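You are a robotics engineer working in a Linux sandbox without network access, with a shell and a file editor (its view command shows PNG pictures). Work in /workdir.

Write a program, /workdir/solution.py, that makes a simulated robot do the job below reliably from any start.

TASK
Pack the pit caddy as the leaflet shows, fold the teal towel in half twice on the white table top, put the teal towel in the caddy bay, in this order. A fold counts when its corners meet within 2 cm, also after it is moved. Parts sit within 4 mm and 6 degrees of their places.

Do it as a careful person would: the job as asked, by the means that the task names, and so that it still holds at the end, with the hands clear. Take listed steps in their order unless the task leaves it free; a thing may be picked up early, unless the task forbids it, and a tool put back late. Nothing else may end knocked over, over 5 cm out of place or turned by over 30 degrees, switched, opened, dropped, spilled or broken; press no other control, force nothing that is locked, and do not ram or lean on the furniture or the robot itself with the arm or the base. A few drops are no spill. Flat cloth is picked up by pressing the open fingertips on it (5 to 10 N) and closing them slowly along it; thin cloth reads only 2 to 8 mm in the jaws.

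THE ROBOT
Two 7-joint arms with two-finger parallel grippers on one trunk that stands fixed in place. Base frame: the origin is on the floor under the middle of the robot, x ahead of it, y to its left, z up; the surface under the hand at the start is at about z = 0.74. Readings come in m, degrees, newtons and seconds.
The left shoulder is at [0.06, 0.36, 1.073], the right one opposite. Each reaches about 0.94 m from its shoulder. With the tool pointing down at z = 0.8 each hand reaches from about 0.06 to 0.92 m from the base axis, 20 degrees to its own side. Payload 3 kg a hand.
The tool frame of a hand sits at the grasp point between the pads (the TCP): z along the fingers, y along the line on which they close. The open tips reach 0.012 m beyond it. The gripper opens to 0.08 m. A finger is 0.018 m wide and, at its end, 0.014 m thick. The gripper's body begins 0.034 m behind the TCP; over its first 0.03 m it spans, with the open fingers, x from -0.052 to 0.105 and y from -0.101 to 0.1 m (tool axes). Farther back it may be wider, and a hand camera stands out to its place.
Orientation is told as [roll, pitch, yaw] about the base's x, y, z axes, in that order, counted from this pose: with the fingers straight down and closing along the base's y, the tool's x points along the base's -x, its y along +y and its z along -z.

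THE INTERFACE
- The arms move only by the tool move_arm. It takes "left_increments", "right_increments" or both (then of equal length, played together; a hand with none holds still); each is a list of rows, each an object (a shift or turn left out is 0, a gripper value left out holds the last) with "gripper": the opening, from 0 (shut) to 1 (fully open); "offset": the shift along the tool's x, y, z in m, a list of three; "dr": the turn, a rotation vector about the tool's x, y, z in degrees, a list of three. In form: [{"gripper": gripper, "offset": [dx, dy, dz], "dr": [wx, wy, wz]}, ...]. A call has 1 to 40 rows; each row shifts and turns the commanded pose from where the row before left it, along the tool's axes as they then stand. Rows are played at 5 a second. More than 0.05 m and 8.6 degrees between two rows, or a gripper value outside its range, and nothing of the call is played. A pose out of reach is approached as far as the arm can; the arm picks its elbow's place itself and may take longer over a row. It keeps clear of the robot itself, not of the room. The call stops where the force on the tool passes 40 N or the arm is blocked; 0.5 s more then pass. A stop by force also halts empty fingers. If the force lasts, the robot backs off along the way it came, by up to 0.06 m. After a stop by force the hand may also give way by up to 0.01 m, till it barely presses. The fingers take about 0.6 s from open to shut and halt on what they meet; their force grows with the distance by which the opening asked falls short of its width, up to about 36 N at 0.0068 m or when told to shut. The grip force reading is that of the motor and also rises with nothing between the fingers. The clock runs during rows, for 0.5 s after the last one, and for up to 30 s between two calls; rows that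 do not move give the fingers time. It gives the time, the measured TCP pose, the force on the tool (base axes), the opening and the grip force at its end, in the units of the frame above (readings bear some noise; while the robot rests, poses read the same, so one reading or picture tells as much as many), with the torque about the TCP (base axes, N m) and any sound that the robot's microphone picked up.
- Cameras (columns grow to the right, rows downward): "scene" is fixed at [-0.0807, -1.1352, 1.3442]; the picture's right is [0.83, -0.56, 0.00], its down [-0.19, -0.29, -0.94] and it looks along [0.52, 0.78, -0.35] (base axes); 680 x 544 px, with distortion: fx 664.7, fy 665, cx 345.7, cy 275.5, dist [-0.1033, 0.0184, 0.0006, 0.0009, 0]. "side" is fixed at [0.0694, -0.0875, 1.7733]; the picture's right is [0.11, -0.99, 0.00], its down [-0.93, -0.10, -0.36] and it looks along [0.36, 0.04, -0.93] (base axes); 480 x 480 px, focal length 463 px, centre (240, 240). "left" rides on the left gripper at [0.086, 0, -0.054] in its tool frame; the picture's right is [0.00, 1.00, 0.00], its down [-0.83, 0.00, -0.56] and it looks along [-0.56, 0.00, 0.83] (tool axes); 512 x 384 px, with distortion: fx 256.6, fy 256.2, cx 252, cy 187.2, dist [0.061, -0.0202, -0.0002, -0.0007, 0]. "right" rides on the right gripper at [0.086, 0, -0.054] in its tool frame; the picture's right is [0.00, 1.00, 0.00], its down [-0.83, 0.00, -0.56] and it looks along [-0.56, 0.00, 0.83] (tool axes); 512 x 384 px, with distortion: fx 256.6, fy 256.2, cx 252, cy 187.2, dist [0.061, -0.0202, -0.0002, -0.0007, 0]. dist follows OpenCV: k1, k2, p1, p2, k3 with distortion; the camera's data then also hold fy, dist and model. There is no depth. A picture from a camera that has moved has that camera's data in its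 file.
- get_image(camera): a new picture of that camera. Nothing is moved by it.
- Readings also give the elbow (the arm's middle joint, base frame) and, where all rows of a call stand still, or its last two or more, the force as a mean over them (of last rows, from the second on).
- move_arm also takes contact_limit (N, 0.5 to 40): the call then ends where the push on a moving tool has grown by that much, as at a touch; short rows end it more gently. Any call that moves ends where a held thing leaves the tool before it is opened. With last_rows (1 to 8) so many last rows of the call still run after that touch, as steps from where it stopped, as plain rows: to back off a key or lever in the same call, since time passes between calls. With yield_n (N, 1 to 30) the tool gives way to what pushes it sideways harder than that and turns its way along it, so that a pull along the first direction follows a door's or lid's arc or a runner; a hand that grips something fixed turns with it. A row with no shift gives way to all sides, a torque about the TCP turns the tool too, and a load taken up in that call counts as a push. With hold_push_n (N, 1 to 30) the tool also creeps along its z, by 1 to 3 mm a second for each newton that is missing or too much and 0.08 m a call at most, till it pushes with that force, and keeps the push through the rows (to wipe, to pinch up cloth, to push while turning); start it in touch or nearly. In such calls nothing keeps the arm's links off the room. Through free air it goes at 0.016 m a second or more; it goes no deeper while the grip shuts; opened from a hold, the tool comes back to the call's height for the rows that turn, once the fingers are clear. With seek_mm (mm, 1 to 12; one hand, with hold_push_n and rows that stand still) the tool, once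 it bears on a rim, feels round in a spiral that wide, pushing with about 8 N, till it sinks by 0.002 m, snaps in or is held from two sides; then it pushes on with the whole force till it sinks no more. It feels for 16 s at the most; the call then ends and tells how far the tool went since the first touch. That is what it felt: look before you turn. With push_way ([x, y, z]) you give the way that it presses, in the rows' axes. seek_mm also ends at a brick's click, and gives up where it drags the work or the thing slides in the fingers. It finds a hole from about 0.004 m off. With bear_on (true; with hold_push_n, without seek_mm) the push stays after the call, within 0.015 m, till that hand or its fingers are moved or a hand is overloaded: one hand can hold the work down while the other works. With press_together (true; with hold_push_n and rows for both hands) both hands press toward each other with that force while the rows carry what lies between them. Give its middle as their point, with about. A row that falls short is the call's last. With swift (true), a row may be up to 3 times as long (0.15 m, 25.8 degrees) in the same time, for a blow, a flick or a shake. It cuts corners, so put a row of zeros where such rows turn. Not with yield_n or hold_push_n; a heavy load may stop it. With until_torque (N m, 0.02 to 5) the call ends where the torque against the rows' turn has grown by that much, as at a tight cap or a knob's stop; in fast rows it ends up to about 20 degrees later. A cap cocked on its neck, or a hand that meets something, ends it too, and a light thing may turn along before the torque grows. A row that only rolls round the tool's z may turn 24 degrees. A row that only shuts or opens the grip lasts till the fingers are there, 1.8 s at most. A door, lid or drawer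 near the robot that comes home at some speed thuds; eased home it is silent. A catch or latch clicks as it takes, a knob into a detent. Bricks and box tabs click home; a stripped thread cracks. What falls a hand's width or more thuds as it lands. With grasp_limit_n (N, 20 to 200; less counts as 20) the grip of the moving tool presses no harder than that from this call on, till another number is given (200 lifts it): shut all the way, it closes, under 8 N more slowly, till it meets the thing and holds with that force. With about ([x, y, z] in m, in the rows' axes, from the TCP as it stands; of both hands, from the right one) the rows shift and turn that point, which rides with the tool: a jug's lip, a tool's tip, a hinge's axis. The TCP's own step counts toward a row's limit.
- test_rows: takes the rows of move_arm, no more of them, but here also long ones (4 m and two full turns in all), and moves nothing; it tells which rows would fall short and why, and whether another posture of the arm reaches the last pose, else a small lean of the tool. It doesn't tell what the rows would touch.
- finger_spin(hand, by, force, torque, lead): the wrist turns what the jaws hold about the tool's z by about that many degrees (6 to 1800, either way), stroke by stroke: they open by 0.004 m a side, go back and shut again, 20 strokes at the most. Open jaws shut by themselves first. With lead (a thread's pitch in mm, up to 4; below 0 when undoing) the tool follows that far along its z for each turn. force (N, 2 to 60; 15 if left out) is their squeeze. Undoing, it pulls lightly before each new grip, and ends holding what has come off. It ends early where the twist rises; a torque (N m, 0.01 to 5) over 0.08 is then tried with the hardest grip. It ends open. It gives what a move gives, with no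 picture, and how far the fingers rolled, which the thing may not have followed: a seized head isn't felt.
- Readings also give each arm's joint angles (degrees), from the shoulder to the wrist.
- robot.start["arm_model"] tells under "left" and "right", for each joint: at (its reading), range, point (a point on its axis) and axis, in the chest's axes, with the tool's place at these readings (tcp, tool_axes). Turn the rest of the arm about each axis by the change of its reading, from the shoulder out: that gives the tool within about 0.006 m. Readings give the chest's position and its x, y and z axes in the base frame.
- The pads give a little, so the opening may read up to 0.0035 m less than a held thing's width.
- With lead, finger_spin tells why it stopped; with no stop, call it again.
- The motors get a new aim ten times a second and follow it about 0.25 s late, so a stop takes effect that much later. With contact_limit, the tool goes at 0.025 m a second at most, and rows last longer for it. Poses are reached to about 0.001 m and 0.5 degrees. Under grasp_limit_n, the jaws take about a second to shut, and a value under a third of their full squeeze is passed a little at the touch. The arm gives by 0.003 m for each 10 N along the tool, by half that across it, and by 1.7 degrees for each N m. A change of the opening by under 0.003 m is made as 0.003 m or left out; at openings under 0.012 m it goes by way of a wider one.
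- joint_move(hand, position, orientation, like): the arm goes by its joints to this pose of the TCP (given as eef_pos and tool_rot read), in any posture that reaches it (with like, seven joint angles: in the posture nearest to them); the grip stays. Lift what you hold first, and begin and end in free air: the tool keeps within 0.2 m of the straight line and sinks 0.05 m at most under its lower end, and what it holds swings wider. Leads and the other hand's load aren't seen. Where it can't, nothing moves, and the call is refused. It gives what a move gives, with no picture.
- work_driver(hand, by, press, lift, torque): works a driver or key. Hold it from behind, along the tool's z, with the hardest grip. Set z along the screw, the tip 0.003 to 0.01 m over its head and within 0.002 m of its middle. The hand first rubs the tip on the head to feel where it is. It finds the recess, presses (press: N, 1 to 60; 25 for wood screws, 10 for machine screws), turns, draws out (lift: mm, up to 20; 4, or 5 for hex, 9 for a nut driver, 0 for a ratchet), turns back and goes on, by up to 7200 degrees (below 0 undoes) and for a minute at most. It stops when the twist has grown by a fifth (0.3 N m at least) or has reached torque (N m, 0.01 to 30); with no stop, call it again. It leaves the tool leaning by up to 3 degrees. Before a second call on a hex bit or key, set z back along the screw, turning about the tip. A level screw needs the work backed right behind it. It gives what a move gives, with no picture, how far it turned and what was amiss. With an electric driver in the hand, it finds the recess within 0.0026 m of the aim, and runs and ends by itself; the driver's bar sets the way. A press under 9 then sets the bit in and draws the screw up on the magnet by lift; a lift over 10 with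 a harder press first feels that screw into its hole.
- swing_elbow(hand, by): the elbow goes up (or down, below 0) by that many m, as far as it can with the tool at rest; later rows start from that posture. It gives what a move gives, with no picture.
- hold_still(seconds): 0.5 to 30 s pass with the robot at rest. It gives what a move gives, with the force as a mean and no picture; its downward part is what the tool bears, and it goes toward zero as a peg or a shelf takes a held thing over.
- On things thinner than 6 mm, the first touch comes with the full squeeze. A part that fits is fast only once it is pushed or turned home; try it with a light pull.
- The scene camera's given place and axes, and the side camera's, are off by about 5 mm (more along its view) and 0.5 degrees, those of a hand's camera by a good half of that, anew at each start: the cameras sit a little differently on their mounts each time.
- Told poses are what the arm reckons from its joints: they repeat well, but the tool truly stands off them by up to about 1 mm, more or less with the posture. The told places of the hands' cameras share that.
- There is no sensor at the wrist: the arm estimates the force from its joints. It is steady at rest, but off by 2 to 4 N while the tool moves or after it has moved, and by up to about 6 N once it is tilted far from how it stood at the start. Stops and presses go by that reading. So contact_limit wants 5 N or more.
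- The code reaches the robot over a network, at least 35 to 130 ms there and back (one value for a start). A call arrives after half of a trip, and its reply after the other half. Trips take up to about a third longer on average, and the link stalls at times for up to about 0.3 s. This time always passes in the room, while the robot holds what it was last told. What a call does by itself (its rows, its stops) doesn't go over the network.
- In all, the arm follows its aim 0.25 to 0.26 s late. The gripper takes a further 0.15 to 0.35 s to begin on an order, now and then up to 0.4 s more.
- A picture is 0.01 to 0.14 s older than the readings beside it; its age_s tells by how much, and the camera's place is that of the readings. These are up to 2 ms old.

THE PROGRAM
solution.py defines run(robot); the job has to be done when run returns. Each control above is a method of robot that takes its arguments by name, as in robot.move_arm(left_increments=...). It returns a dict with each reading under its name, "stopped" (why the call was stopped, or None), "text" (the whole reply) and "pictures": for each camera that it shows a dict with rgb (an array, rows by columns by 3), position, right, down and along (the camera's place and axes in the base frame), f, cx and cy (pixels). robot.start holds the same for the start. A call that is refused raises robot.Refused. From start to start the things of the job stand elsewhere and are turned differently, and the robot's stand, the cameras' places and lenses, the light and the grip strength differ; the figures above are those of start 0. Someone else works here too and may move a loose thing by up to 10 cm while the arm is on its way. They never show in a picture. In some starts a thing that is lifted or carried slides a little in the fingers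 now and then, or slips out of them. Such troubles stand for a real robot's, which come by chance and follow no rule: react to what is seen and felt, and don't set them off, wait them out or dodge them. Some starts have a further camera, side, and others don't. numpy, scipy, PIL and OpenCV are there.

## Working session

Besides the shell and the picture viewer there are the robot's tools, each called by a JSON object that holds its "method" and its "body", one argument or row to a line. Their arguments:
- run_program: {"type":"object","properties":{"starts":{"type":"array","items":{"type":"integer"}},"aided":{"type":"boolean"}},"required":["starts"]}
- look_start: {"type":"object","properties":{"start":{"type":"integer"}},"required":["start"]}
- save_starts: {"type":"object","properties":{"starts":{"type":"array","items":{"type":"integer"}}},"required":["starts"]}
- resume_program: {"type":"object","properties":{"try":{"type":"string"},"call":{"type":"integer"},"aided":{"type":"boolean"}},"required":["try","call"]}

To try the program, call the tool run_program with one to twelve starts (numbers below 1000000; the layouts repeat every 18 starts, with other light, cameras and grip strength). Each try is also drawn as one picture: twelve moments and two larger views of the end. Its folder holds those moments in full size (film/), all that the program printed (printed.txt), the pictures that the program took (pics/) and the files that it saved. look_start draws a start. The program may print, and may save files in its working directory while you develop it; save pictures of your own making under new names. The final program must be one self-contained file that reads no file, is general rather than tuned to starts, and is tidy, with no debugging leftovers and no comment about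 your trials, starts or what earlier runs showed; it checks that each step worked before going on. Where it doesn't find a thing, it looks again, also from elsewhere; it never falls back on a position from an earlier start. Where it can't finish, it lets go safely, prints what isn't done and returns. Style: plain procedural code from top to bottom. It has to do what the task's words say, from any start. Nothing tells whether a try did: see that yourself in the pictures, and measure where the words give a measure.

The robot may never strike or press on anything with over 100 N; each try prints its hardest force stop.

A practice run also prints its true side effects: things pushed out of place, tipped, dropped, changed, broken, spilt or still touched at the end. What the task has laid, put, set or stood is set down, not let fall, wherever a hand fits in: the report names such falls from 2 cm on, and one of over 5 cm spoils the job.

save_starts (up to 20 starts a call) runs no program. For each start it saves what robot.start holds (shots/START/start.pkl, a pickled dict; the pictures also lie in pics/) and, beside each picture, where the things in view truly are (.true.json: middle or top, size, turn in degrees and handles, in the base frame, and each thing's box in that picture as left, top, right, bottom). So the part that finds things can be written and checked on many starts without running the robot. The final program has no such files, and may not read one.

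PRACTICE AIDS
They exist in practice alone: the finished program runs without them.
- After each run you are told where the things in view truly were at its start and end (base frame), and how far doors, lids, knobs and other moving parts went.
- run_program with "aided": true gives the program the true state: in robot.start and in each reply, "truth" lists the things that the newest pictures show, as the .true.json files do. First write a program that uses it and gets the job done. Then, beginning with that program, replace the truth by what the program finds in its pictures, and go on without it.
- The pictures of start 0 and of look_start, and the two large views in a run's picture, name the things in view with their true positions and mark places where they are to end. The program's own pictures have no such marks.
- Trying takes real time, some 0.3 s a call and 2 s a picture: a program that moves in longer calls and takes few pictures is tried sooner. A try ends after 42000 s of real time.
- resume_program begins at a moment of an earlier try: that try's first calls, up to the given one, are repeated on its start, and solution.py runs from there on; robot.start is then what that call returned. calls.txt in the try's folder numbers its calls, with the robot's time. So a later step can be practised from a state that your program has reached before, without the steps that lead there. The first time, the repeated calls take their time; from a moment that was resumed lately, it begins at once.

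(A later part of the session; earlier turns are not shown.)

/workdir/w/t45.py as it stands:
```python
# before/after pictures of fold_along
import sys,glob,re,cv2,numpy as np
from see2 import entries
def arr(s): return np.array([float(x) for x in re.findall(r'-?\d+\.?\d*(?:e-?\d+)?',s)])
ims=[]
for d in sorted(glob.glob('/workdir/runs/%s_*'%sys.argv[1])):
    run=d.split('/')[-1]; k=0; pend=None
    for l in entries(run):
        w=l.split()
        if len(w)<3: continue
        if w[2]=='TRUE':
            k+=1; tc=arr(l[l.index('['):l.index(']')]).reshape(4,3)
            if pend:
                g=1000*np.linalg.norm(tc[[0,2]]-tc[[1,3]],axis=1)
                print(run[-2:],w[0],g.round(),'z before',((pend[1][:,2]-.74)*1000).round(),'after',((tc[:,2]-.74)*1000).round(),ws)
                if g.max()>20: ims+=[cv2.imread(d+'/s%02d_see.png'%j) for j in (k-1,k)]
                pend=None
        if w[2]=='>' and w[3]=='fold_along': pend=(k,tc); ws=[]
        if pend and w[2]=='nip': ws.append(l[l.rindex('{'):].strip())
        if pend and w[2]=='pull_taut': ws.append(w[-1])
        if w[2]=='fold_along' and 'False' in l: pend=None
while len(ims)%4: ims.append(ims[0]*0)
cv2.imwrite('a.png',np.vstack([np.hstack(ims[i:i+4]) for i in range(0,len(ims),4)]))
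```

{"method": "run_program", "body": {
  "starts": [70,71,72,73,74,75,76,77,78,79],
  "aided": true
}}

```text
start 70: the program ran to its end; ended at 835 s after 499 calls; force stops 0; side effects: none; picture: runs/102_start70/film.png
truly, at the start (base frame, m): white dish wheel middle [0.381, 0.164, 0.752], turned 51.0 degrees; white dish wheel middle [0.468, 0.181, 0.752], turned -97.0 degrees; white dish wheel middle [0.568, 0.176, 0.752], turned -163.0 degrees; white dish wheel middle [0.666, 0.168, 0.752], turned 26.0 degrees; red oil bottle middle [0.467, -0.008, 0.784], turned -176.0 degrees; yellow oil bottle middle [0.66, 0.095, 0.784], turned 17.0 degrees; green oil bottle middle [0.604, 0.009, 0.784], turned -75.0 degrees; purple oil bottle middle [0.413, -0.032, 0.784], turned -103.0 degrees; short race pack middle [0.44, 0.075, 0.788], turned 119.0 degrees; short race pack middle [0.525, 0.058, 0.788], turned 79.0 degrees; teal towel middle [0.783, -0.042, 0.767], its own corners [[0.753, 0.011, 0.741], [0.677, -0.084, 0.747], [0.868, -0.072, 0.741], [0.831, 0.07, 0.745]], 19% lying open; white table top top [0.65, -0.05, 0.74], turned -90.0 degrees; caddy bay top [0.458, 0.38, 0.744], turned -90.0 degrees; pit caddy middle [0.51, 0.38, 0.799], turned -90.0 degrees; leaflet middle [0.834, 0.378, 0.873], turned -89.0 degrees; yellow club t-shirt middle [0.525, -0.408, 0.776], its own corners (two of the hem, then the upper outer ends) [[0.446, -0.408, 0.742], [0.517, -0.397, 0.742], [0.572, -0.5, 0.741], [0.47, -0.325, 0.741]], the middle of its top edge [0.606, -0.42, 0.745], 19% lying open
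truly, at the end (base frame, m): white dish wheel middle [0.602, 0.47, 0.756], turned -98.0 degrees; white dish wheel middle [0.602, 0.47, 0.806], turned 119.0 degrees; white dish wheel middle [0.602, 0.471, 0.781], turned -91.0 degrees; white dish wheel middle [0.603, 0.47, 0.831], turned 47.0 degrees; red oil bottle middle [0.467, -0.008, 0.784], turned -176.0 degrees; yellow oil bottle middle [0.66, 0.095, 0.784], turned 17.0 degrees; green oil bottle middle [0.451, 0.114, 0.784], turned -75.0 degrees; purple oil bottle middle [0.413, -0.032, 0.784], turned -103.0 degrees; short race pack middle [0.604, 0.366, 0.792], turned 90.0 degrees; short race pack middle [0.604, 0.041, 0.763], turned 74.0 degrees; teal towel middle [0.783, -0.042, 0.767], its own corners [[0.753, 0.011, 0.741], [0.677, -0.084, 0.747], [0.868, -0.072, 0.741], [0.831, 0.07, 0.745]], 19% lying open; white table top top [0.65, -0.05, 0.74], turned -90.0 degrees; caddy bay top [0.458, 0.38, 0.744], turned -89.0 degrees; yellow club t-shirt middle [0.525, -0.408, 0.776], its own corners (two of the hem, then the upper outer ends) [[0.446, -0.408, 0.742], [0.517, -0.397, 0.742], [0.572, -0.5, 0.741], [0.47, -0.325, 0.741]], the middle of its top edge [0.606, -0.42, 0.745], 19% lying open; pit caddy middle [0.51, 0.381, 0.799], turned -89.0 degrees; folded yellow club t-shirt middle [0.505, -0.685, 0.771], turned -89.0 degrees
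Not done: a blue pack could not be packed
calls 499 looks 123 filled 5

start 71: the program ran to its end; ended at 2821 s after 1649 calls; force stops 1, the hardest at 40 N; side effects: none; picture: runs/102_start71/film.png
truly, at the start (base frame, m): white dish wheel middle [0.338, -0.103, 0.752], turned -98.0 degrees; white dish wheel middle [0.427, -0.046, 0.752], turned 83.0 degrees; white dish wheel middle [0.517, -0.024, 0.752], turned 167.0 degrees; white dish wheel middle [0.602, -0.008, 0.752], turned -89.0 degrees; red oil bottle middle [0.373, -0.173, 0.784], turned -54.0 degrees; yellow oil bottle middle [0.469, -0.199, 0.784], turned 148.0 degrees; green oil bottle middle [0.428, -0.145, 0.784], turned 176.0 degrees; purple oil bottle middle [0.528, -0.1, 0.784], turned 113.0 degrees; short race pack middle [0.603, -0.141, 0.788], turned -122.0 degrees; short race pack middle [0.656, -0.075, 0.788], turned -114.0 degrees; teal towel middle [0.743, -0.28, 0.761], its own corners [[0.718, -0.234, 0.741], [0.663, -0.322, 0.742], [0.861, -0.315, 0.741], [0.842, -0.168, 0.741]], 26% lying open; white table top top [0.6, -0.25, 0.74], turned -90.0 degrees; caddy bay top [0.408, 0.18, 0.744], turned -90.0 degrees; yellow club t-shirt middle [0.475, -0.608, 0.776], its own corners (two of the hem, then the upper outer ends) [[0.396, -0.607, 0.742], [0.468, -0.597, 0.742], [0.522, -0.7, 0.741], [0.42, -0.525, 0.741]], the middle of its top edge [0.556, -0.62, 0.745], 19% lying open; pit caddy middle [0.46, 0.18, 0.799], turned -90.0 degrees
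truly, at the end (base frame, m): white dish wheel middle [0.556, 0.27, 0.806], turned 62.0 degrees; white dish wheel middle [0.557, 0.27, 0.781], turned -7.0 degrees; white dish wheel middle [0.557, 0.27, 0.756], turned -32.0 degrees; white dish wheel middle [0.556, 0.27, 0.831], turned 161.0 degrees; red oil bottle middle [0.53, 0.21, 0.788], turned -125.0 degrees; yellow oil bottle middle [0.582, 0.21, 0.788], turned 88.0 degrees; green oil bottle middle [0.53, 0.08, 0.788], turned -156.0 degrees; purple oil bottle middle [0.581, 0.08, 0.788], turned 84.0 degrees; short race pack middle [0.556, 0.125, 0.792], turned -90.0 degrees; short race pack middle [0.556, 0.166, 0.792], turned -90.0 degrees; teal towel middle [0.545, -0.23, 0.744], its own corners [[0.405, -0.073, 0.741], [0.437, -0.061, 0.743], [0.591, -0.426, 0.741], [0.55, -0.416, 0.741]], 55% lying open; white table top top [0.6, -0.25, 0.74], turned -90.0 degrees; caddy bay top [0.41, 0.182, 0.744], turned -90.0 degrees; yellow club t-shirt middle [0.475, -0.608, 0.776], its own corners (two of the hem, then the upper outer ends) [[0.396, -0.607, 0.742], [0.468, -0.597, 0.742], [0.522, -0.7, 0.741], [0.42, -0.525, 0.741]], the middle of its top edge [0.556, -0.62, 0.745], 19% lying open; pit caddy middle [0.462, 0.182, 0.799], turned -90.0 degrees
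Not done: the towel could not be folded neatly
calls 1649 looks 223 filled 10

start 72: the program ran to its end; ended at 908 s after 617 calls; force stops 0; side effects: none; picture: runs/102_start72/film.png
truly, at the start (base frame, m): white dish wheel middle [0.401, -0.104, 0.752], turned -163.0 degrees; white dish wheel middle [0.381, -0.009, 0.752], turned -73.0 degrees; white dish wheel middle [0.522, -0.069, 0.752], turned 60.0 degrees; white dish wheel middle [0.614, -0.023, 0.752], turned -75.0 degrees; red oil bottle middle [0.305, -0.12, 0.784], turned 99.0 degrees; yellow oil bottle middle [0.663, 0.083, 0.784], turned 179.0 degrees; green oil bottle middle [0.4, -0.232, 0.784], turned -148.0 degrees; purple oil bottle middle [0.53, -0.155, 0.784], turned -168.0 degrees; short race pack middle [0.52, -0.224, 0.788], turned -136.0 degrees; short race pack middle [0.628, -0.112, 0.788], turned -123.0 degrees; teal towel middle [0.696, -0.257, 0.759], its own corners [[0.663, -0.213, 0.744], [0.61, -0.302, 0.741], [0.785, -0.3, 0.741], [0.756, -0.135, 0.741]], 24% lying open; white table top top [0.6, -0.25, 0.74], turned -90.0 degrees; caddy bay top [0.408, 0.18, 0.744], turned -90.0 degrees; pit caddy middle [0.46, 0.18, 0.799], turned -90.0 degrees; leaflet middle [0.795, 0.13, 0.873], turned -88.0 degrees; yellow club t-shirt middle [0.475, -0.608, 0.776], its own corners (two of the hem, then the upper outer ends) [[0.396, -0.608, 0.742], [0.467, -0.597, 0.742], [0.522, -0.7, 0.741], [0.42, -0.525, 0.741]], the middle of its top edge [0.556, -0.62, 0.745], 19% lying open
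truly, at the end (base frame, m): white dish wheel middle [0.553, 0.269, 0.806], turned 148.0 degrees; white dish wheel middle [0.554, 0.269, 0.756], turned -122.0 degrees; white dish wheel middle [0.554, 0.269, 0.781], turned -169.0 degrees; white dish wheel middle [0.553, 0.268, 0.831], turned 14.0 degrees; red oil bottle middle [0.528, 0.209, 0.788], turned 38.0 degrees; yellow oil bottle middle [0.579, 0.21, 0.788], turned 119.0 degrees; green oil bottle middle [0.528, 0.079, 0.788], turned -117.0 degrees; purple oil bottle middle [0.58, 0.079, 0.788], turned 163.0 degrees; short race pack middle [0.553, 0.123, 0.792], turned 90.0 degrees; short race pack middle [0.553, 0.165, 0.792], turned -90.0 degrees; teal towel middle [0.409, 0.184, 0.748], its own corners [[0.472, 0.089, 0.754], [0.47, 0.089, 0.751], [0.476, 0.091, 0.751], [0.475, 0.096, 0.748]], 26% lying open; white table top top [0.6, -0.25, 0.74], turned -90.0 degrees; caddy bay top [0.408, 0.18, 0.744], turned -90.0 degrees; yellow club t-shirt middle [0.475, -0.608, 0.776], its own corners (two of the hem, then the upper outer ends) [[0.396, -0.608, 0.742], [0.467, -0.597, 0.742], [0.522, -0.7, 0.741], [0.42, -0.525, 0.741]], the middle of its top edge [0.556, -0.62, 0.745], 19% lying open; pit caddy middle [0.46, 0.181, 0.799], turned -90.0 degrees
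rounds 6 gap 0.009695359714832668
calls 617 looks 111 filled 10

start 73: the program ran to its end; ended at 2546 s after 1508 calls; force stops 0; side effects: none; picture: runs/102_start73/film.png
truly, at the start (base frame, m): white dish wheel middle [0.515, -0.218, 0.752], turned -180.0 degrees; white dish wheel middle [0.469, -0.124, 0.752], turned 89.0 degrees; white dish wheel middle [0.521, -0.01, 0.752], turned -90.0 degrees; white dish wheel middle [0.652, -0.022, 0.752], turned -81.0 degrees; red oil bottle middle [0.382, -0.054, 0.784], turned -61.0 degrees; yellow oil bottle middle [0.382, -0.173, 0.784], turned -147.0 degrees; green oil bottle middle [0.448, 0.005, 0.784], turned -86.0 degrees; purple oil bottle middle [0.561, -0.124, 0.784], turned -164.0 degrees; short race pack middle [0.573, -0.071, 0.788], turned -86.0 degrees; short race pack middle [0.631, -0.129, 0.788], turned -75.0 degrees; teal towel middle [0.695, -0.261, 0.761], its own corners [[0.682, -0.237, 0.748], [0.612, -0.302, 0.741], [0.819, -0.304, 0.741], [0.729, -0.177, 0.741]], 24% lying open; white table top top [0.6, -0.25, 0.74], turned -90.0 degrees; caddy bay top [0.408, 0.18, 0.744], turned -90.0 degrees; pit caddy middle [0.46, 0.18, 0.799], turned -90.0 degrees; leaflet middle [0.811, 0.11, 0.873], turned -89.0 degrees; yellow club t-shirt middle [0.475, -0.608, 0.776], its own corners (two of the hem, then the upper outer ends) [[0.396, -0.607, 0.742], [0.468, -0.597, 0.742], [0.522, -0.7, 0.741], [0.42, -0.525, 0.741]], the middle of its top edge [0.556, -0.62, 0.745], 19% lying open
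truly, at the end (base frame, m): white dish wheel middle [0.554, 0.269, 0.756], turned -141.0 degrees; white dish wheel middle [0.554, 0.268, 0.831], turned -91.0 degrees; white dish wheel middle [0.554, 0.269, 0.781], turned -109.0 degrees; white dish wheel middle [0.553, 0.268, 0.806], turned 52.0 degrees; red oil bottle middle [0.528, 0.209, 0.788], turned -131.0 degrees; yellow oil bottle middle [0.579, 0.209, 0.788], turned 153.0 degrees; green oil bottle middle [0.528, 0.079, 0.788], turned -56.0 degrees; purple oil bottle middle [0.58, 0.079, 0.788], turned 166.0 degrees; short race pack middle [0.554, 0.165, 0.792], turned -90.0 degrees; short race pack middle [0.554, 0.122, 0.792], turned -90.0 degrees; teal towel middle [0.568, -0.201, 0.743], its own corners [[0.375, -0.156, 0.76], [0.391, -0.148, 0.741], [0.709, -0.351, 0.743], [0.692, -0.343, 0.742]], 51% lying open; white table top top [0.6, -0.25, 0.74], turned -90.0 degrees; caddy bay top [0.408, 0.18, 0.744], turned -90.0 degrees; yellow club t-shirt middle [0.475, -0.608, 0.776], its own corners (two of the hem, then the upper outer ends) [[0.396, -0.607, 0.742], [0.468, -0.597, 0.742], [0.522, -0.7, 0.741], [0.42, -0.525, 0.741]], the middle of its top edge [0.556, -0.62, 0.745], 19% lying open; pit caddy middle [0.46, 0.181, 0.799], turned -90.0 degrees
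Not done: the towel could not be folded neatly
calls 1508 looks 179 filled 10

start 74: the program ran to its end; ended at 2968 s after 1814 calls; force stops 1, the hardest at 40 N; side effects: none; picture: runs/102_start74/film.png
truly, at the start (base frame, m): white dish wheel middle [0.253, -0.037, 0.752], turned -6.0 degrees; white dish wheel middle [0.348, 0.006, 0.752], turned -29.0 degrees; white dish wheel middle [0.458, 0.005, 0.752], turned -83.0 degrees; white dish wheel middle [0.624, -0.046, 0.752], turned -88.0 degrees; red oil bottle middle [0.318, -0.192, 0.784], turned 82.0 degrees; yellow oil bottle middle [0.515, -0.079, 0.784], turned -96.0 degrees; green oil bottle middle [0.353, -0.1, 0.784], turned -170.0 degrees; purple oil bottle middle [0.503, -0.134, 0.784], turned -153.0 degrees; short race pack middle [0.44, -0.071, 0.788], turned -86.0 degrees; short race pack middle [0.593, -0.113, 0.788], turned -96.0 degrees; teal towel middle [0.676, -0.183, 0.762], its own corners [[0.639, -0.149, 0.741], [0.561, -0.23, 0.743], [0.774, -0.243, 0.741], [0.74, -0.051, 0.741]], 28% lying open; white table top top [0.55, -0.2, 0.74], turned -90.0 degrees; caddy bay top [0.358, 0.23, 0.744], turned -90.0 degrees; leaflet middle [0.717, 0.21, 0.873], turned -90.0 degrees; pit caddy middle [0.41, 0.23, 0.799], turned -90.0 degrees
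truly, at the end (base frame, m): white dish wheel middle [0.502, 0.32, 0.781], turned 94.0 degrees; white dish wheel middle [0.502, 0.32, 0.806], turned -149.0 degrees; white dish wheel middle [0.503, 0.32, 0.756], turned 127.0 degrees; white dish wheel middle [0.502, 0.32, 0.831], turned -27.0 degrees; red oil bottle middle [0.476, 0.26, 0.788], turned 22.0 degrees; yellow oil bottle middle [0.529, 0.26, 0.788], turned -97.0 degrees; green oil bottle middle [0.478, 0.13, 0.788], turned -139.0 degrees; purple oil bottle middle [0.529, 0.131, 0.788], turned 178.0 degrees; short race pack middle [0.503, 0.174, 0.792], turned -90.0 degrees; short race pack middle [0.502, 0.216, 0.792], turned -90.0 degrees; teal towel middle [0.496, -0.315, 0.744], its own corners [[0.732, -0.314, 0.748], [0.592, -0.501, 0.741], [0.265, -0.313, 0.741], [0.412, -0.141, 0.753]], 86% lying open; white table top top [0.55, -0.2, 0.74], turned -90.0 degrees; caddy bay top [0.357, 0.231, 0.744], turned -90.0 degrees; yellow club t-shirt middle [0.425, -0.558, 0.776], its own corners (two of the hem, then the upper outer ends) [[0.346, -0.558, 0.742], [0.417, -0.547, 0.742], [0.472, -0.65, 0.741], [0.37, -0.475, 0.741]], the middle of its top edge [0.506, -0.57, 0.745], 19% lying open; pit caddy middle [0.409, 0.231, 0.799], turned -90.0 degrees; leaflet middle [0.717, 0.21, 0.873], turned -90.0 degrees
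Not done: the towel could not be folded neatly
calls 1814 looks 241 filled 10

start 75: the program ran to its end; ended at 966 s after 621 calls; force stops 0; side effects: none; picture: runs/102_start75/film.png
truly, at the start (base frame, m): white dish wheel middle [0.324, 0.259, 0.752], turned 71.0 degrees; white dish wheel middle [0.341, 0.036, 0.752], turned -105.0 degrees; white dish wheel middle [0.495, 0.265, 0.752], turned -89.0 degrees; white dish wheel middle [0.536, 0.076, 0.752], turned 88.0 degrees; red oil bottle middle [0.393, 0.187, 0.784], turned -41.0 degrees; yellow oil bottle middle [0.658, 0.223, 0.784], turned -70.0 degrees; green oil bottle middle [0.428, 0.277, 0.784], turned 68.0 degrees; purple oil bottle middle [0.583, 0.223, 0.784], turned -142.0 degrees; short race pack middle [0.647, 0.335, 0.788], turned -14.0 degrees; short race pack middle [0.46, 0.141, 0.788], turned -29.0 degrees; teal towel middle [0.721, 0.013, 0.76], its own corners [[0.698, 0.044, 0.741], [0.654, -0.048, 0.741], [0.838, -0.044, 0.741], [0.827, 0.133, 0.741]], 29% lying open; white table top top [0.6, 0.05, 0.74], turned -90.0 degrees; caddy bay top [0.408, 0.48, 0.744], turned -90.0 degrees; pit caddy middle [0.46, 0.48, 0.799], turned -90.0 degrees; leaflet middle [0.802, 0.409, 0.873], turned -86.0 degrees; yellow club t-shirt middle [0.475, -0.308, 0.776], its own corners (two of the hem, then the upper outer ends) [[0.396, -0.308, 0.742], [0.467, -0.297, 0.742], [0.522, -0.4, 0.741], [0.42, -0.225, 0.741]], the middle of its top edge [0.556, -0.32, 0.745], 19% lying open
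truly, at the end (base frame, m): white dish wheel middle [0.554, 0.568, 0.831], turned 91.0 degrees; white dish wheel middle [0.554, 0.568, 0.781], turned -135.0 degrees; white dish wheel middle [0.554, 0.568, 0.806], turned -128.0 degrees; white dish wheel middle [0.554, 0.568, 0.756], turned -1.0 degrees; red oil bottle middle [0.528, 0.508, 0.788], turned 19.0 degrees; yellow oil bottle middle [0.581, 0.509, 0.788], turned -130.0 degrees; green oil bottle middle [0.528, 0.378, 0.788], turned 99.0 degrees; purple oil bottle middle [0.58, 0.378, 0.788], turned -173.0 degrees; short race pack middle [0.554, 0.464, 0.792], turned -90.0 degrees; short race pack middle [0.554, 0.423, 0.792], turned -90.0 degrees; teal towel middle [0.4, 0.482, 0.748], its own corners [[0.333, 0.396, 0.747], [0.341, 0.385, 0.747], [0.34, 0.385, 0.746], [0.339, 0.392, 0.745]], 26% lying open; white table top top [0.6, 0.05, 0.74], turned -90.0 degrees; caddy bay top [0.408, 0.48, 0.744], turned -90.0 degrees; folded yellow club t-shirt middle [0.455, -0.585, 0.771], turned -89.0 degrees; pit caddy middle [0.46, 0.48, 0.799], turned -90.0 degrees; folded yellow club t-shirt middle [0.465, -0.581, 0.75], turned -91.0 degrees
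rounds 6 gap 0.013601470508735456
calls 621 looks 128 filled 10

start 76: the program ran to its end; ended at 2516 s after 1439 calls; force stops 0; side effects: none; picture: runs/102_start76/film.png
truly, at the start (base frame, m): white dish wheel middle [0.347, -0.02, 0.752], turned -97.0 degrees; white dish wheel middle [0.487, -0.239, 0.752], turned 129.0 degrees; white dish wheel middle [0.332, -0.153, 0.752], turned -160.0 degrees; white dish wheel middle [0.64, -0.014, 0.752], turned -97.0 degrees; red oil bottle middle [0.31, -0.278, 0.784], turned -51.0 degrees; yellow oil bottle middle [0.508, -0.072, 0.784], turned -110.0 degrees; green oil bottle middle [0.584, -0.165, 0.784], turned 45.0 degrees; purple oil bottle middle [0.422, -0.038, 0.784], turned -125.0 degrees; short race pack middle [0.51, -0.151, 0.788], turned -51.0 degrees; short race pack middle [0.611, -0.101, 0.788], turned -67.0 degrees; teal towel middle [0.688, -0.259, 0.761], its own corners [[0.653, -0.229, 0.745], [0.602, -0.322, 0.741], [0.797, -0.298, 0.741], [0.754, -0.135, 0.741]], 24% lying open; white table top top [0.6, -0.25, 0.74], turned -90.0 degrees; caddy bay top [0.408, 0.18, 0.744], turned -90.0 degrees; pit caddy middle [0.46, 0.18, 0.799], turned -90.0 degrees; yellow club t-shirt middle [0.475, -0.608, 0.776], its own corners (two of the hem, then the upper outer ends) [[0.396, -0.607, 0.742], [0.468, -0.597, 0.742], [0.522, -0.7, 0.741], [0.42, -0.525, 0.741]], the middle of its top edge [0.556, -0.62, 0.745], 19% lying open; leaflet middle [0.795, 0.109, 0.873], turned -87.0 degrees
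truly, at the end (base frame, m): white dish wheel middle [0.554, 0.268, 0.756], turned -58.0 degrees; white dish wheel middle [0.554, 0.269, 0.806], turned -71.0 degrees; white dish wheel middle [0.555, 0.269, 0.781], turned 150.0 degrees; white dish wheel middle [0.554, 0.269, 0.831], turned 34.0 degrees; red oil bottle middle [0.528, 0.208, 0.788], turned -107.0 degrees; yellow oil bottle middle [0.581, 0.209, 0.788], turned -169.0 degrees; green oil bottle middle [0.528, 0.078, 0.788], turned 74.0 degrees; purple oil bottle middle [0.58, 0.079, 0.788], turned -154.0 degrees; short race pack middle [0.554, 0.123, 0.792], turned -90.0 degrees; short race pack middle [0.554, 0.165, 0.792], turned -90.0 degrees; teal towel middle [0.569, -0.202, 0.743], its own corners [[0.371, -0.158, 0.742], [0.386, -0.153, 0.753], [0.708, -0.349, 0.753], [0.701, -0.335, 0.759]], 50% lying open; white table top top [0.6, -0.25, 0.74], turned -90.0 degrees; caddy bay top [0.408, 0.18, 0.744], turned -90.0 degrees; yellow club t-shirt middle [0.475, -0.608, 0.776], its own corners (two of the hem, then the upper outer ends) [[0.396, -0.607, 0.742], [0.468, -0.597, 0.742], [0.522, -0.7, 0.741], [0.42, -0.525, 0.741]], the middle of its top edge [0.556, -0.62, 0.745], 19% lying open; pit caddy middle [0.46, 0.18, 0.799], turned -90.0 degrees
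Not done: the towel could not be folded neatly
calls 1439 looks 178 filled 10

start 77: the program ran to its end; ended at 2451 s after 1434 calls; force stops 0; side effects: none; picture: runs/102_start77/film.png
truly, at the start (base frame, m): white dish wheel middle [0.367, -0.01, 0.752], turned 130.0 degrees; white dish wheel middle [0.511, -0.106, 0.752], turned 11.0 degrees; white dish wheel middle [0.484, -0.005, 0.752], turned -86.0 degrees; white dish wheel middle [0.61, -0.01, 0.752], turned -99.0 degrees; red oil bottle middle [0.33, -0.081, 0.784], turned -6.0 degrees; yellow oil bottle middle [0.411, -0.24, 0.784], turned -91.0 degrees; green oil bottle middle [0.385, -0.092, 0.784], turned 16.0 degrees; purple oil bottle middle [0.41, -0.149, 0.784], turned -67.0 degrees; short race pack middle [0.598, -0.155, 0.788], turned -149.0 degrees; short race pack middle [0.639, -0.087, 0.788], turned -100.0 degrees; teal towel middle [0.742, -0.288, 0.76], its own corners [[0.724, -0.264, 0.749], [0.644, -0.312, 0.741], [0.836, -0.367, 0.741], [0.815, -0.204, 0.742]], 23% lying open; white table top top [0.6, -0.25, 0.74], turned -90.0 degrees; caddy bay top [0.408, 0.18, 0.744], turned -90.0 degrees; pit caddy middle [0.46, 0.18, 0.799], turned -90.0 degrees; leaflet middle [0.805, 0.114, 0.873], turned -91.0 degrees; yellow club t-shirt middle [0.475, -0.608, 0.776], its own corners (two of the hem, then the upper outer ends) [[0.396, -0.607, 0.742], [0.468, -0.597, 0.742], [0.522, -0.7, 0.741], [0.42, -0.525, 0.741]], the middle of its top edge [0.556, -0.62, 0.745], 19% lying open
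truly, at the end (base frame, m): white dish wheel middle [0.554, 0.268, 0.831], turned 130.0 degrees; white dish wheel middle [0.554, 0.268, 0.806], turned -169.0 degrees; white dish wheel middle [0.554, 0.268, 0.756], turned -106.0 degrees; white dish wheel middle [0.554, 0.268, 0.781], turned 119.0 degrees; red oil bottle middle [0.528, 0.209, 0.788], turned -77.0 degrees; yellow oil bottle middle [0.58, 0.208, 0.788], turned -150.0 degrees; green oil bottle middle [0.528, 0.078, 0.788], turned 46.0 degrees; purple oil bottle middle [0.58, 0.078, 0.788], turned -90.0 degrees; short race pack middle [0.554, 0.122, 0.792], turned 90.0 degrees; short race pack middle [0.554, 0.164, 0.792], turned -91.0 degrees; teal towel middle [0.502, -0.424, 0.746], its own corners [[0.3, -0.384, 0.753], [0.346, -0.375, 0.741], [0.654, -0.562, 0.743], [0.633, -0.57, 0.745]], 48% lying open; white table top top [0.6, -0.25, 0.74], turned -90.0 degrees; caddy bay top [0.408, 0.18, 0.744], turned -90.0 degrees; yellow club t-shirt middle [0.475, -0.608, 0.776], its own corners (two of the hem, then the upper outer ends) [[0.396, -0.607, 0.742], [0.468, -0.597, 0.742], [0.522, -0.7, 0.741], [0.42, -0.525, 0.741]], the middle of its top edge [0.556, -0.62, 0.745], 19% lying open; pit caddy middle [0.46, 0.18, 0.799], turned -90.0 degrees
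Not done: the towel could not be folded neatly
calls 1434 looks 166 filled 10

start 78: the program ran to its end; ended at 1267 s after 862 calls; force stops 0; side effects: none; picture: runs/102_start78/film.png
truly, at the start (base frame, m): white dish wheel middle [0.278, 0.251, 0.752], turned -173.0 degrees; white dish wheel middle [0.381, 0.017, 0.752], turned -110.0 degrees; white dish wheel middle [0.485, 0.247, 0.752], turned -66.0 degrees; white dish wheel middle [0.587, 0.241, 0.752], turned 130.0 degrees; red oil bottle middle [0.556, 0.166, 0.784], turned -55.0 degrees; yellow oil bottle middle [0.313, 0.175, 0.784], turned -91.0 degrees; green oil bottle middle [0.271, 0.078, 0.784], turned -43.0 degrees; purple oil bottle middle [0.408, 0.255, 0.784], turned 175.0 degrees; short race pack middle [0.418, 0.138, 0.788], turned 116.0 degrees; short race pack middle [0.495, 0.117, 0.788], turned 79.0 degrees; teal towel middle [0.688, 0.024, 0.763], its own corners [[0.676, 0.066, 0.75], [0.6, -0.009, 0.741], [0.793, -0.041, 0.741], [0.768, 0.109, 0.749]], 22% lying open; white table top top [0.55, 0.0, 0.74], turned -90.0 degrees; caddy bay top [0.358, 0.43, 0.744], turned -90.0 degrees; pit caddy middle [0.41, 0.43, 0.799], turned -90.0 degrees; leaflet middle [0.759, 0.371, 0.873], turned -88.0 degrees
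truly, at the end (base frame, m): white dish wheel middle [0.502, 0.52, 0.831], turned 131.0 degrees; white dish wheel middle [0.502, 0.52, 0.756], turned 176.0 degrees; white dish wheel middle [0.502, 0.519, 0.806], turned -5.0 degrees; white dish wheel middle [0.503, 0.52, 0.781], turned 68.0 degrees; red oil bottle middle [0.476, 0.46, 0.788], turned 4.0 degrees; yellow oil bottle middle [0.529, 0.46, 0.788], turned -151.0 degrees; green oil bottle middle [0.478, 0.33, 0.788], turned -61.0 degrees; purple oil bottle middle [0.529, 0.33, 0.788], turned 144.0 degrees; short race pack middle [0.503, 0.416, 0.792], turned 90.0 degrees; short race pack middle [0.504, 0.374, 0.792], turned 90.0 degrees; teal towel middle [0.359, 0.432, 0.748], its own corners [[0.428, 0.337, 0.754], [0.423, 0.342, 0.767], [0.425, 0.344, 0.745], [0.421, 0.337, 0.751]], 26% lying open; white table top top [0.55, 0.0, 0.74], turned -90.0 degrees; caddy bay top [0.357, 0.431, 0.744], turned -90.0 degrees; folded yellow club t-shirt middle [0.405, -0.635, 0.771], turned -89.0 degrees; pit caddy middle [0.409, 0.431, 0.799], turned -90.0 degrees; yellow club t-shirt middle [0.425, -0.358, 0.776], its own corners (two of the hem, then the upper outer ends) [[0.346, -0.357, 0.742], [0.418, -0.347, 0.742], [0.472, -0.45, 0.741], [0.37, -0.275, 0.741]], the middle of its top edge [0.506, -0.37, 0.745], 19% lying open
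Not done: the towel could not be folded neatly
calls 862 looks 204 filled 10

start 79: the program ran to its end; ended at 1421 s after 672 calls; force stops 0; side effects: pit oil0 on the floor; picture: runs/102_start79/film.png
truly, at the start (base frame, m): white dish wheel middle [0.388, -0.04, 0.752], turned -7.0 degrees; white dish wheel middle [0.509, 0.066, 0.752], turned -89.0 degrees; white dish wheel middle [0.515, 0.143, 0.752], turned -90.0 degrees; white dish wheel middle [0.645, 0.116, 0.752], turned -108.0 degrees; red oil bottle middle [0.329, 0.058, 0.784], turned -132.0 degrees; yellow oil bottle middle [0.411, 0.067, 0.784], turned -82.0 degrees; green oil bottle middle [0.318, -0.052, 0.784], turned 125.0 degrees; purple oil bottle middle [0.359, 0.16, 0.784], turned 107.0 degrees; short race pack middle [0.537, -0.004, 0.788], turned -1.0 degrees; short race pack middle [0.632, 0.034, 0.788], turned -63.0 degrees; teal towel middle [0.69, -0.136, 0.759], its own corners [[0.665, -0.106, 0.741], [0.63, -0.191, 0.741], [0.811, -0.176, 0.741], [0.748, 0.0, 0.741]], 27% lying open; white table top top [0.6, -0.1, 0.74], turned -90.0 degrees; caddy bay top [0.408, 0.33, 0.744], turned -90.0 degrees; pit caddy middle [0.46, 0.33, 0.799], turned -90.0 degrees; leaflet middle [0.798, 0.327, 0.873], turned -89.0 degrees; yellow club t-shirt middle [0.475, -0.458, 0.776], its own corners (two of the hem, then the upper outer ends) [[0.396, -0.457, 0.742], [0.468, -0.447, 0.742], [0.522, -0.55, 0.741], [0.42, -0.375, 0.741]], the middle of its top edge [0.556, -0.47, 0.745], 19% lying open
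truly, at the end (base frame, m): white dish wheel middle [0.552, 0.42, 0.781], turned -17.0 degrees; white dish wheel middle [0.552, 0.42, 0.831], turned 91.0 degrees; white dish wheel middle [0.552, 0.42, 0.806], turned 154.0 degrees; white dish wheel middle [0.552, 0.42, 0.756], turned 13.0 degrees; red oil bottle middle [-0.036, 0.552, 0.014], turned -120.0 degrees; yellow oil bottle middle [0.579, 0.36, 0.788], turned -139.0 degrees; green oil bottle middle [0.528, 0.23, 0.788], turned 153.0 degrees; purple oil bottle middle [0.58, 0.23, 0.788], turned 82.0 degrees; short race pack middle [0.553, 0.316, 0.792], turned -90.0 degrees; short race pack middle [0.553, 0.274, 0.792], turned -90.0 degrees; teal towel middle [0.69, -0.136, 0.759], its own corners [[0.665, -0.106, 0.741], [0.63, -0.191, 0.741], [0.811, -0.176, 0.741], [0.748, 0.0, 0.741]], 27% lying open; white table top top [0.6, -0.1, 0.74], turned -90.0 degrees; caddy bay top [0.407, 0.331, 0.744], turned -90.0 degrees; yellow club t-shirt middle [0.475, -0.458, 0.776], its own corners (two of the hem, then the upper outer ends) [[0.396, -0.457, 0.742], [0.468, -0.447, 0.742], [0.522, -0.55, 0.741], [0.42, -0.375, 0.741]], the middle of its top edge [0.556, -0.47, 0.745], 19% lying open; pit caddy middle [0.459, 0.331, 0.799], turned -90.0 degrees; folded yellow club t-shirt middle [0.455, -0.735, 0.771], turned -89.0 degrees
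Not done: a red bottle could not be packed
calls 672 looks 197 filled 9
```

```bash
cd /workdir; cd w; python3 seq.py 102; python3 t45.py 102; grep -h " GAP " ../runs/102_*/log.txt | wc -l
```

```text
102_start70 
102_start71 one 12 29 32 h F(4,14) Xr[4.0,4.7] giveup 18 26 33 one 29 28 33 13 27 23 27 33 32 h 30 h F(24,12) 37 h F(8,9) Xl[4.0,4.7] T26 | 13 33 h 27 h 32 h 30 h F
102_start72 one 39 45 35 h F(5,15) Xl[5.1,5.1] T19 T18 P18 B10 |
102_start73 31 28 30 27 39 22 34 one 44 25 20 31 29 28 28 one 24 38 45 23 31 27 28 h 28 33 h 27 32 h 31 h 34 h F
102_start74 one 20 21 one 36 34 h F(4,4) Xl[4.2,4.4] giveup 15 giveup one 29 39 42 27 35 28 34 h 30 h F(22,28) 36 36 34 35 35 h 31 h F(23,30) 35 l 38 35
102_start75 one 24 16 34 h F(7,11) Xl[3.2,4.2] T22 T13 B14 |
102_start76 one 42 23 35 40 23 42 22 30 31 32 h F(12,27) Xr[3.4,4.7] giveup 16 18 30 39 22 40 33 34 h 30 h 32 h 31 h 35 h 30 h 29 29 h 35 h F
102_start77 one one 33 h 23 33 24 32 26 30 20 28 23 30 25 31 27 one 34 40 22 35 l h 27 32 31 32 h 35 h 33 h F(43,13) 37
102_start78 25 15 27 34 h F(14,31) Xr[4.4,4.8] T23 T24 P21 B22 P22 | l l l l l l l l l l l l l l l l l l l l l l l l
102_start79 
71 786 [ 4. 14.] z before [ 1.  1.  9. 10.] after [ 9.  5.  1. 13.] ['{left:0.0021,right:0.0025}', '0.3741']
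71 1356 [25. 12.] z before [ 1. 19. 21. 33.] after [ 7.  8. 22. 10.] ['{left:0.0021,right:0.0023}', '0.3676']
71 1414 [ 9. 10.] z before [ 1.  1. 22.  1.] after [ 6.  7. 19. 12.] ['{left:0.0029,right:0.0027}', '0.3624']
72 509 [ 5. 15.] z before [ 8.  1. 16.  1.] after [4. 2. 1. 1.] ['{left:0.0024,right:0.0024}', '0.3616']
74 944 [4. 5.] z before [4. 1. 5. 2.] after [3. 3. 1. 3.] ['{left:0.0025,right:0.0025}', '0.363']
74 1455 [22. 29.] z before [13. 12.  1. 21.] after [ 1. 18. 11.  1.] ['{left:0.0025,right:0.0023}', '0.3633']
74 1686 [23. 30.] z before [ 1.  8.  1. 20.] after [ 1. 11.  1.  1.] ['{left:0.0025,right:0.0021}', '0.3613']
75 539 [ 7. 12.] z before [1. 1. 1. 1.] after [1. 1. 4. 5.] ['{left:0.0022,right:0.0019}', '0.3808']
76 871 [12. 27.] z before [ 1.  6. 18. 10.] after [ 6. 15. 27.  1.] ['{left:0.0023,right:0.0025}', '0.3756']
77 1393 [44. 14.] z before [15. 23.  1.  8.] after [25.  1.  5.  8.] ['{left:0.0027,right:0.0024}', '0.3598']
78 620 [15. 31.] z before [ 1. 11.  6. 17.] after [ 6. 17.  8.  1.] ['{left:0.0023,right:0.0023}', '0.3567']
13
```

```bash
cd /workdir/runs; for s in 71 74 76; do grep -A9 -m1 " RIDGE " 102_start$s/log.txt | cut -c1-260; echo; done; grep -A14 -m1 "STOWED" 102_start78/log.txt | cut -c1-220
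```

```text
 799 1068.6  RIDGE right True {left:0.0047,right:0.004} {left:[  0.4904  -0.2476   0.9759   0.     -20.      19.9   ],right:[  0.602   -0.2079   0.9838  -0.2    -16.     200.1   ]}
 799 1068.6  reach_lay -> None [0.9397 0.342 ] [  0.49  -0.25   0.98   0.   -20.    19.95] [  0.6   -0.21   0.98  -0.14 -16.   200.02] 
 799 1068.6  > give_up 
 803 1074.6  give_up -> None 
 803 1074.6 fold_across -> True 
 806 1079.6 SWING stand_back left [0.203, 0.1521, 1.28] [0.2029, 0.152, 1.281] [ 52.  36.  10.  73. -27.  70.  89.] [ 52.  36.  10.  73. -27.  70.  89.]
 807 1080.5 SWING stand_back right [0.2019, -0.46, 1.35] [0.2019, -0.46, 1.35] [ -52.   19.   36.  100.  -21.   79. -209.] [ -52.   19.   36.  100.  -21.   79. -209.]
 811 1086.5 TRUE [ 0.465 -0.223  0.741  0.482 -0.227  0.741  0.505 -0.241  0.747  0.484 -0.267  0.741] [0.017 0.028 0.034 0.048 0.044 0.04 ]
 811 1086.5 free_hems -> [] 
 811 1086.5 > lift_towel

 957 1429.6  RIDGE left True {left:0.0042,right:0.0044} {left:[   0.5461   -0.121     0.973     0.1     -14.4    -120.    ],right:[  0.487   -0.223    0.9524  -0.4    -23.      59.6   ]}
 958 1429.6    short: left hand would fall short: row 4, 5 (row 4: the arm would meet the other arm; short by 0.044 m and 13.0 degrees; another posture 
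 958 1429.6   in_reach -> False 
 959 1429.6    short: left hand would fall short: row 4, 5 (row 4: the arm would meet the other arm; short by 0.021 m and 8.0 degrees; another posture o
 959 1429.6   in_reach -> False 
 960 1429.6    short: left hand would fall short: row 4, 5 (row 4: the arm would meet the other arm; short by 0.049 m and 16.0 degrees; another posture 
 960 1429.6   in_reach -> False 
 961 1429.6    short: right hand would fall short: row 1, 2, 3, 4, 5, 6, 7, 8 (row 1: joint 6, 7 at its end (1 is at the shoulder); short by 0.044 m and
 961 1429.6   in_reach -> False 
 962 1429.6    short: left hand would fall short: row 4, 5 (row 4: the arm would meet the other arm; short by 0.034 m and 10.0 degrees; another posture 

 884 1404.3  RIDGE right True {left:0.0047,right:0.0034} {left:[  0.4924  -0.2473   0.9749   0.     -19.8     20.2   ],right:[  0.6041  -0.2064   0.9836   0.1    -16.1    199.8   ]}
 884 1404.3  reach_lay -> None [0.9397 0.342 ] [  0.49  -0.25   0.98   0.   -19.95  20.11] [  0.6   -0.21   0.98   0.2  -16.02 199.81] 
 884 1404.3  > give_up 
 888 1411.9  give_up -> None 
 888 1411.9 fold_across -> True 
 891 1415.5 SWING stand_back left [0.209, 0.154, 1.278] [0.209, 0.154, 1.278] [ 50.  37.  14.  72. -29.  71.  90.] [ 50.  37.  14.  72. -29.  71.  90.]
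 892 1416.5 SWING stand_back right [0.203, -0.4589, 1.349] [0.203, -0.4589, 1.349] [ -51.   19.   35.  100.  -21.   79. -209.] [ -51.   19.   35.  100.  -21.   79. -209.]
 896 1421.9 TRUE [ 0.483 -0.244  0.741  0.471 -0.234  0.741  0.513 -0.279  0.741  0.494 -0.251  0.741] [0.016 0.062 0.034 0.013 0.046 0.029]
 896 1421.9 free_hems -> [] 
 896 1421.9 > lift_towel

 715 1140.5 STOWED False 0.02218
 717 1142.3 SWING stand_back left [0.064, 0.3649, 1.4] [0.064, 0.3649, 1.4] [ 11. -14.  -4. 139.  -1.  55. -46.] [ 11. -14.  -4. 139.  -1.  55. -46.]
 718 1143.2 SWING stand_back right [0.085, -0.3879, 1.397] [0.085, -0.3879, 1.397] [  3. -10. -21. 125.  -9.  83. -14.] [  3. -10. -21. 125.  -9.  83. -14.]
 722 1148.4 TRUE [0.428 0.337 0.754 0.423 0.342 0.767 0.425 0.344 0.745 0.421 0.337 0.751] [0.015 0.022 0.01  0.008 0.012 0.017]
 722 1148.4 free_hems -> [] 
 722 1148.4 > lift_towel
 722 1148.4  plan_lift -> [{}, {}] 
 722 1148.4 lift_towel -> [[], 0, 0] 
 724 1150.0 SWING stand_back left [0.0661, 0.371, 1.399] [0.0661, 0.371, 1.399] [ 16. -14.  -8. 130.   1.  64. -83.] [ 16. -14.  -8. 130.   1.  64. -83.]
 725 1150.8 SWING stand_back right [0.1399, -0.31, 1.386] [0.1399, -0.31, 1.386] [ 28.   2.   5. 112.   3.  64. -59.] [ 28.   2.   5. 112.   3.  64. -59.]
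 728 1153.1 TRUE [0.428 0.337 0.754 0.423 0.342 0.767 0.425 0.344 0.745 0.421 0.337 0.751] [0.015 0.022 0.01  0.008 0.012 0.017]
 728 1153.1 free_hems -> [] 
 728 1153.1 > lift_towel
 728 1153.1  plan_lift -> [{}, {}] 
 728 1153.1 lift_towel -> [[], 0, 0] 
```

```bash
cd /workdir/w; python3 see2.py 102_73:0:28 >/dev/null; python3 -c "
import cv2; print(cv2.imread('a.png').shape)"
```

```text
(1520, 1824, 3)
```

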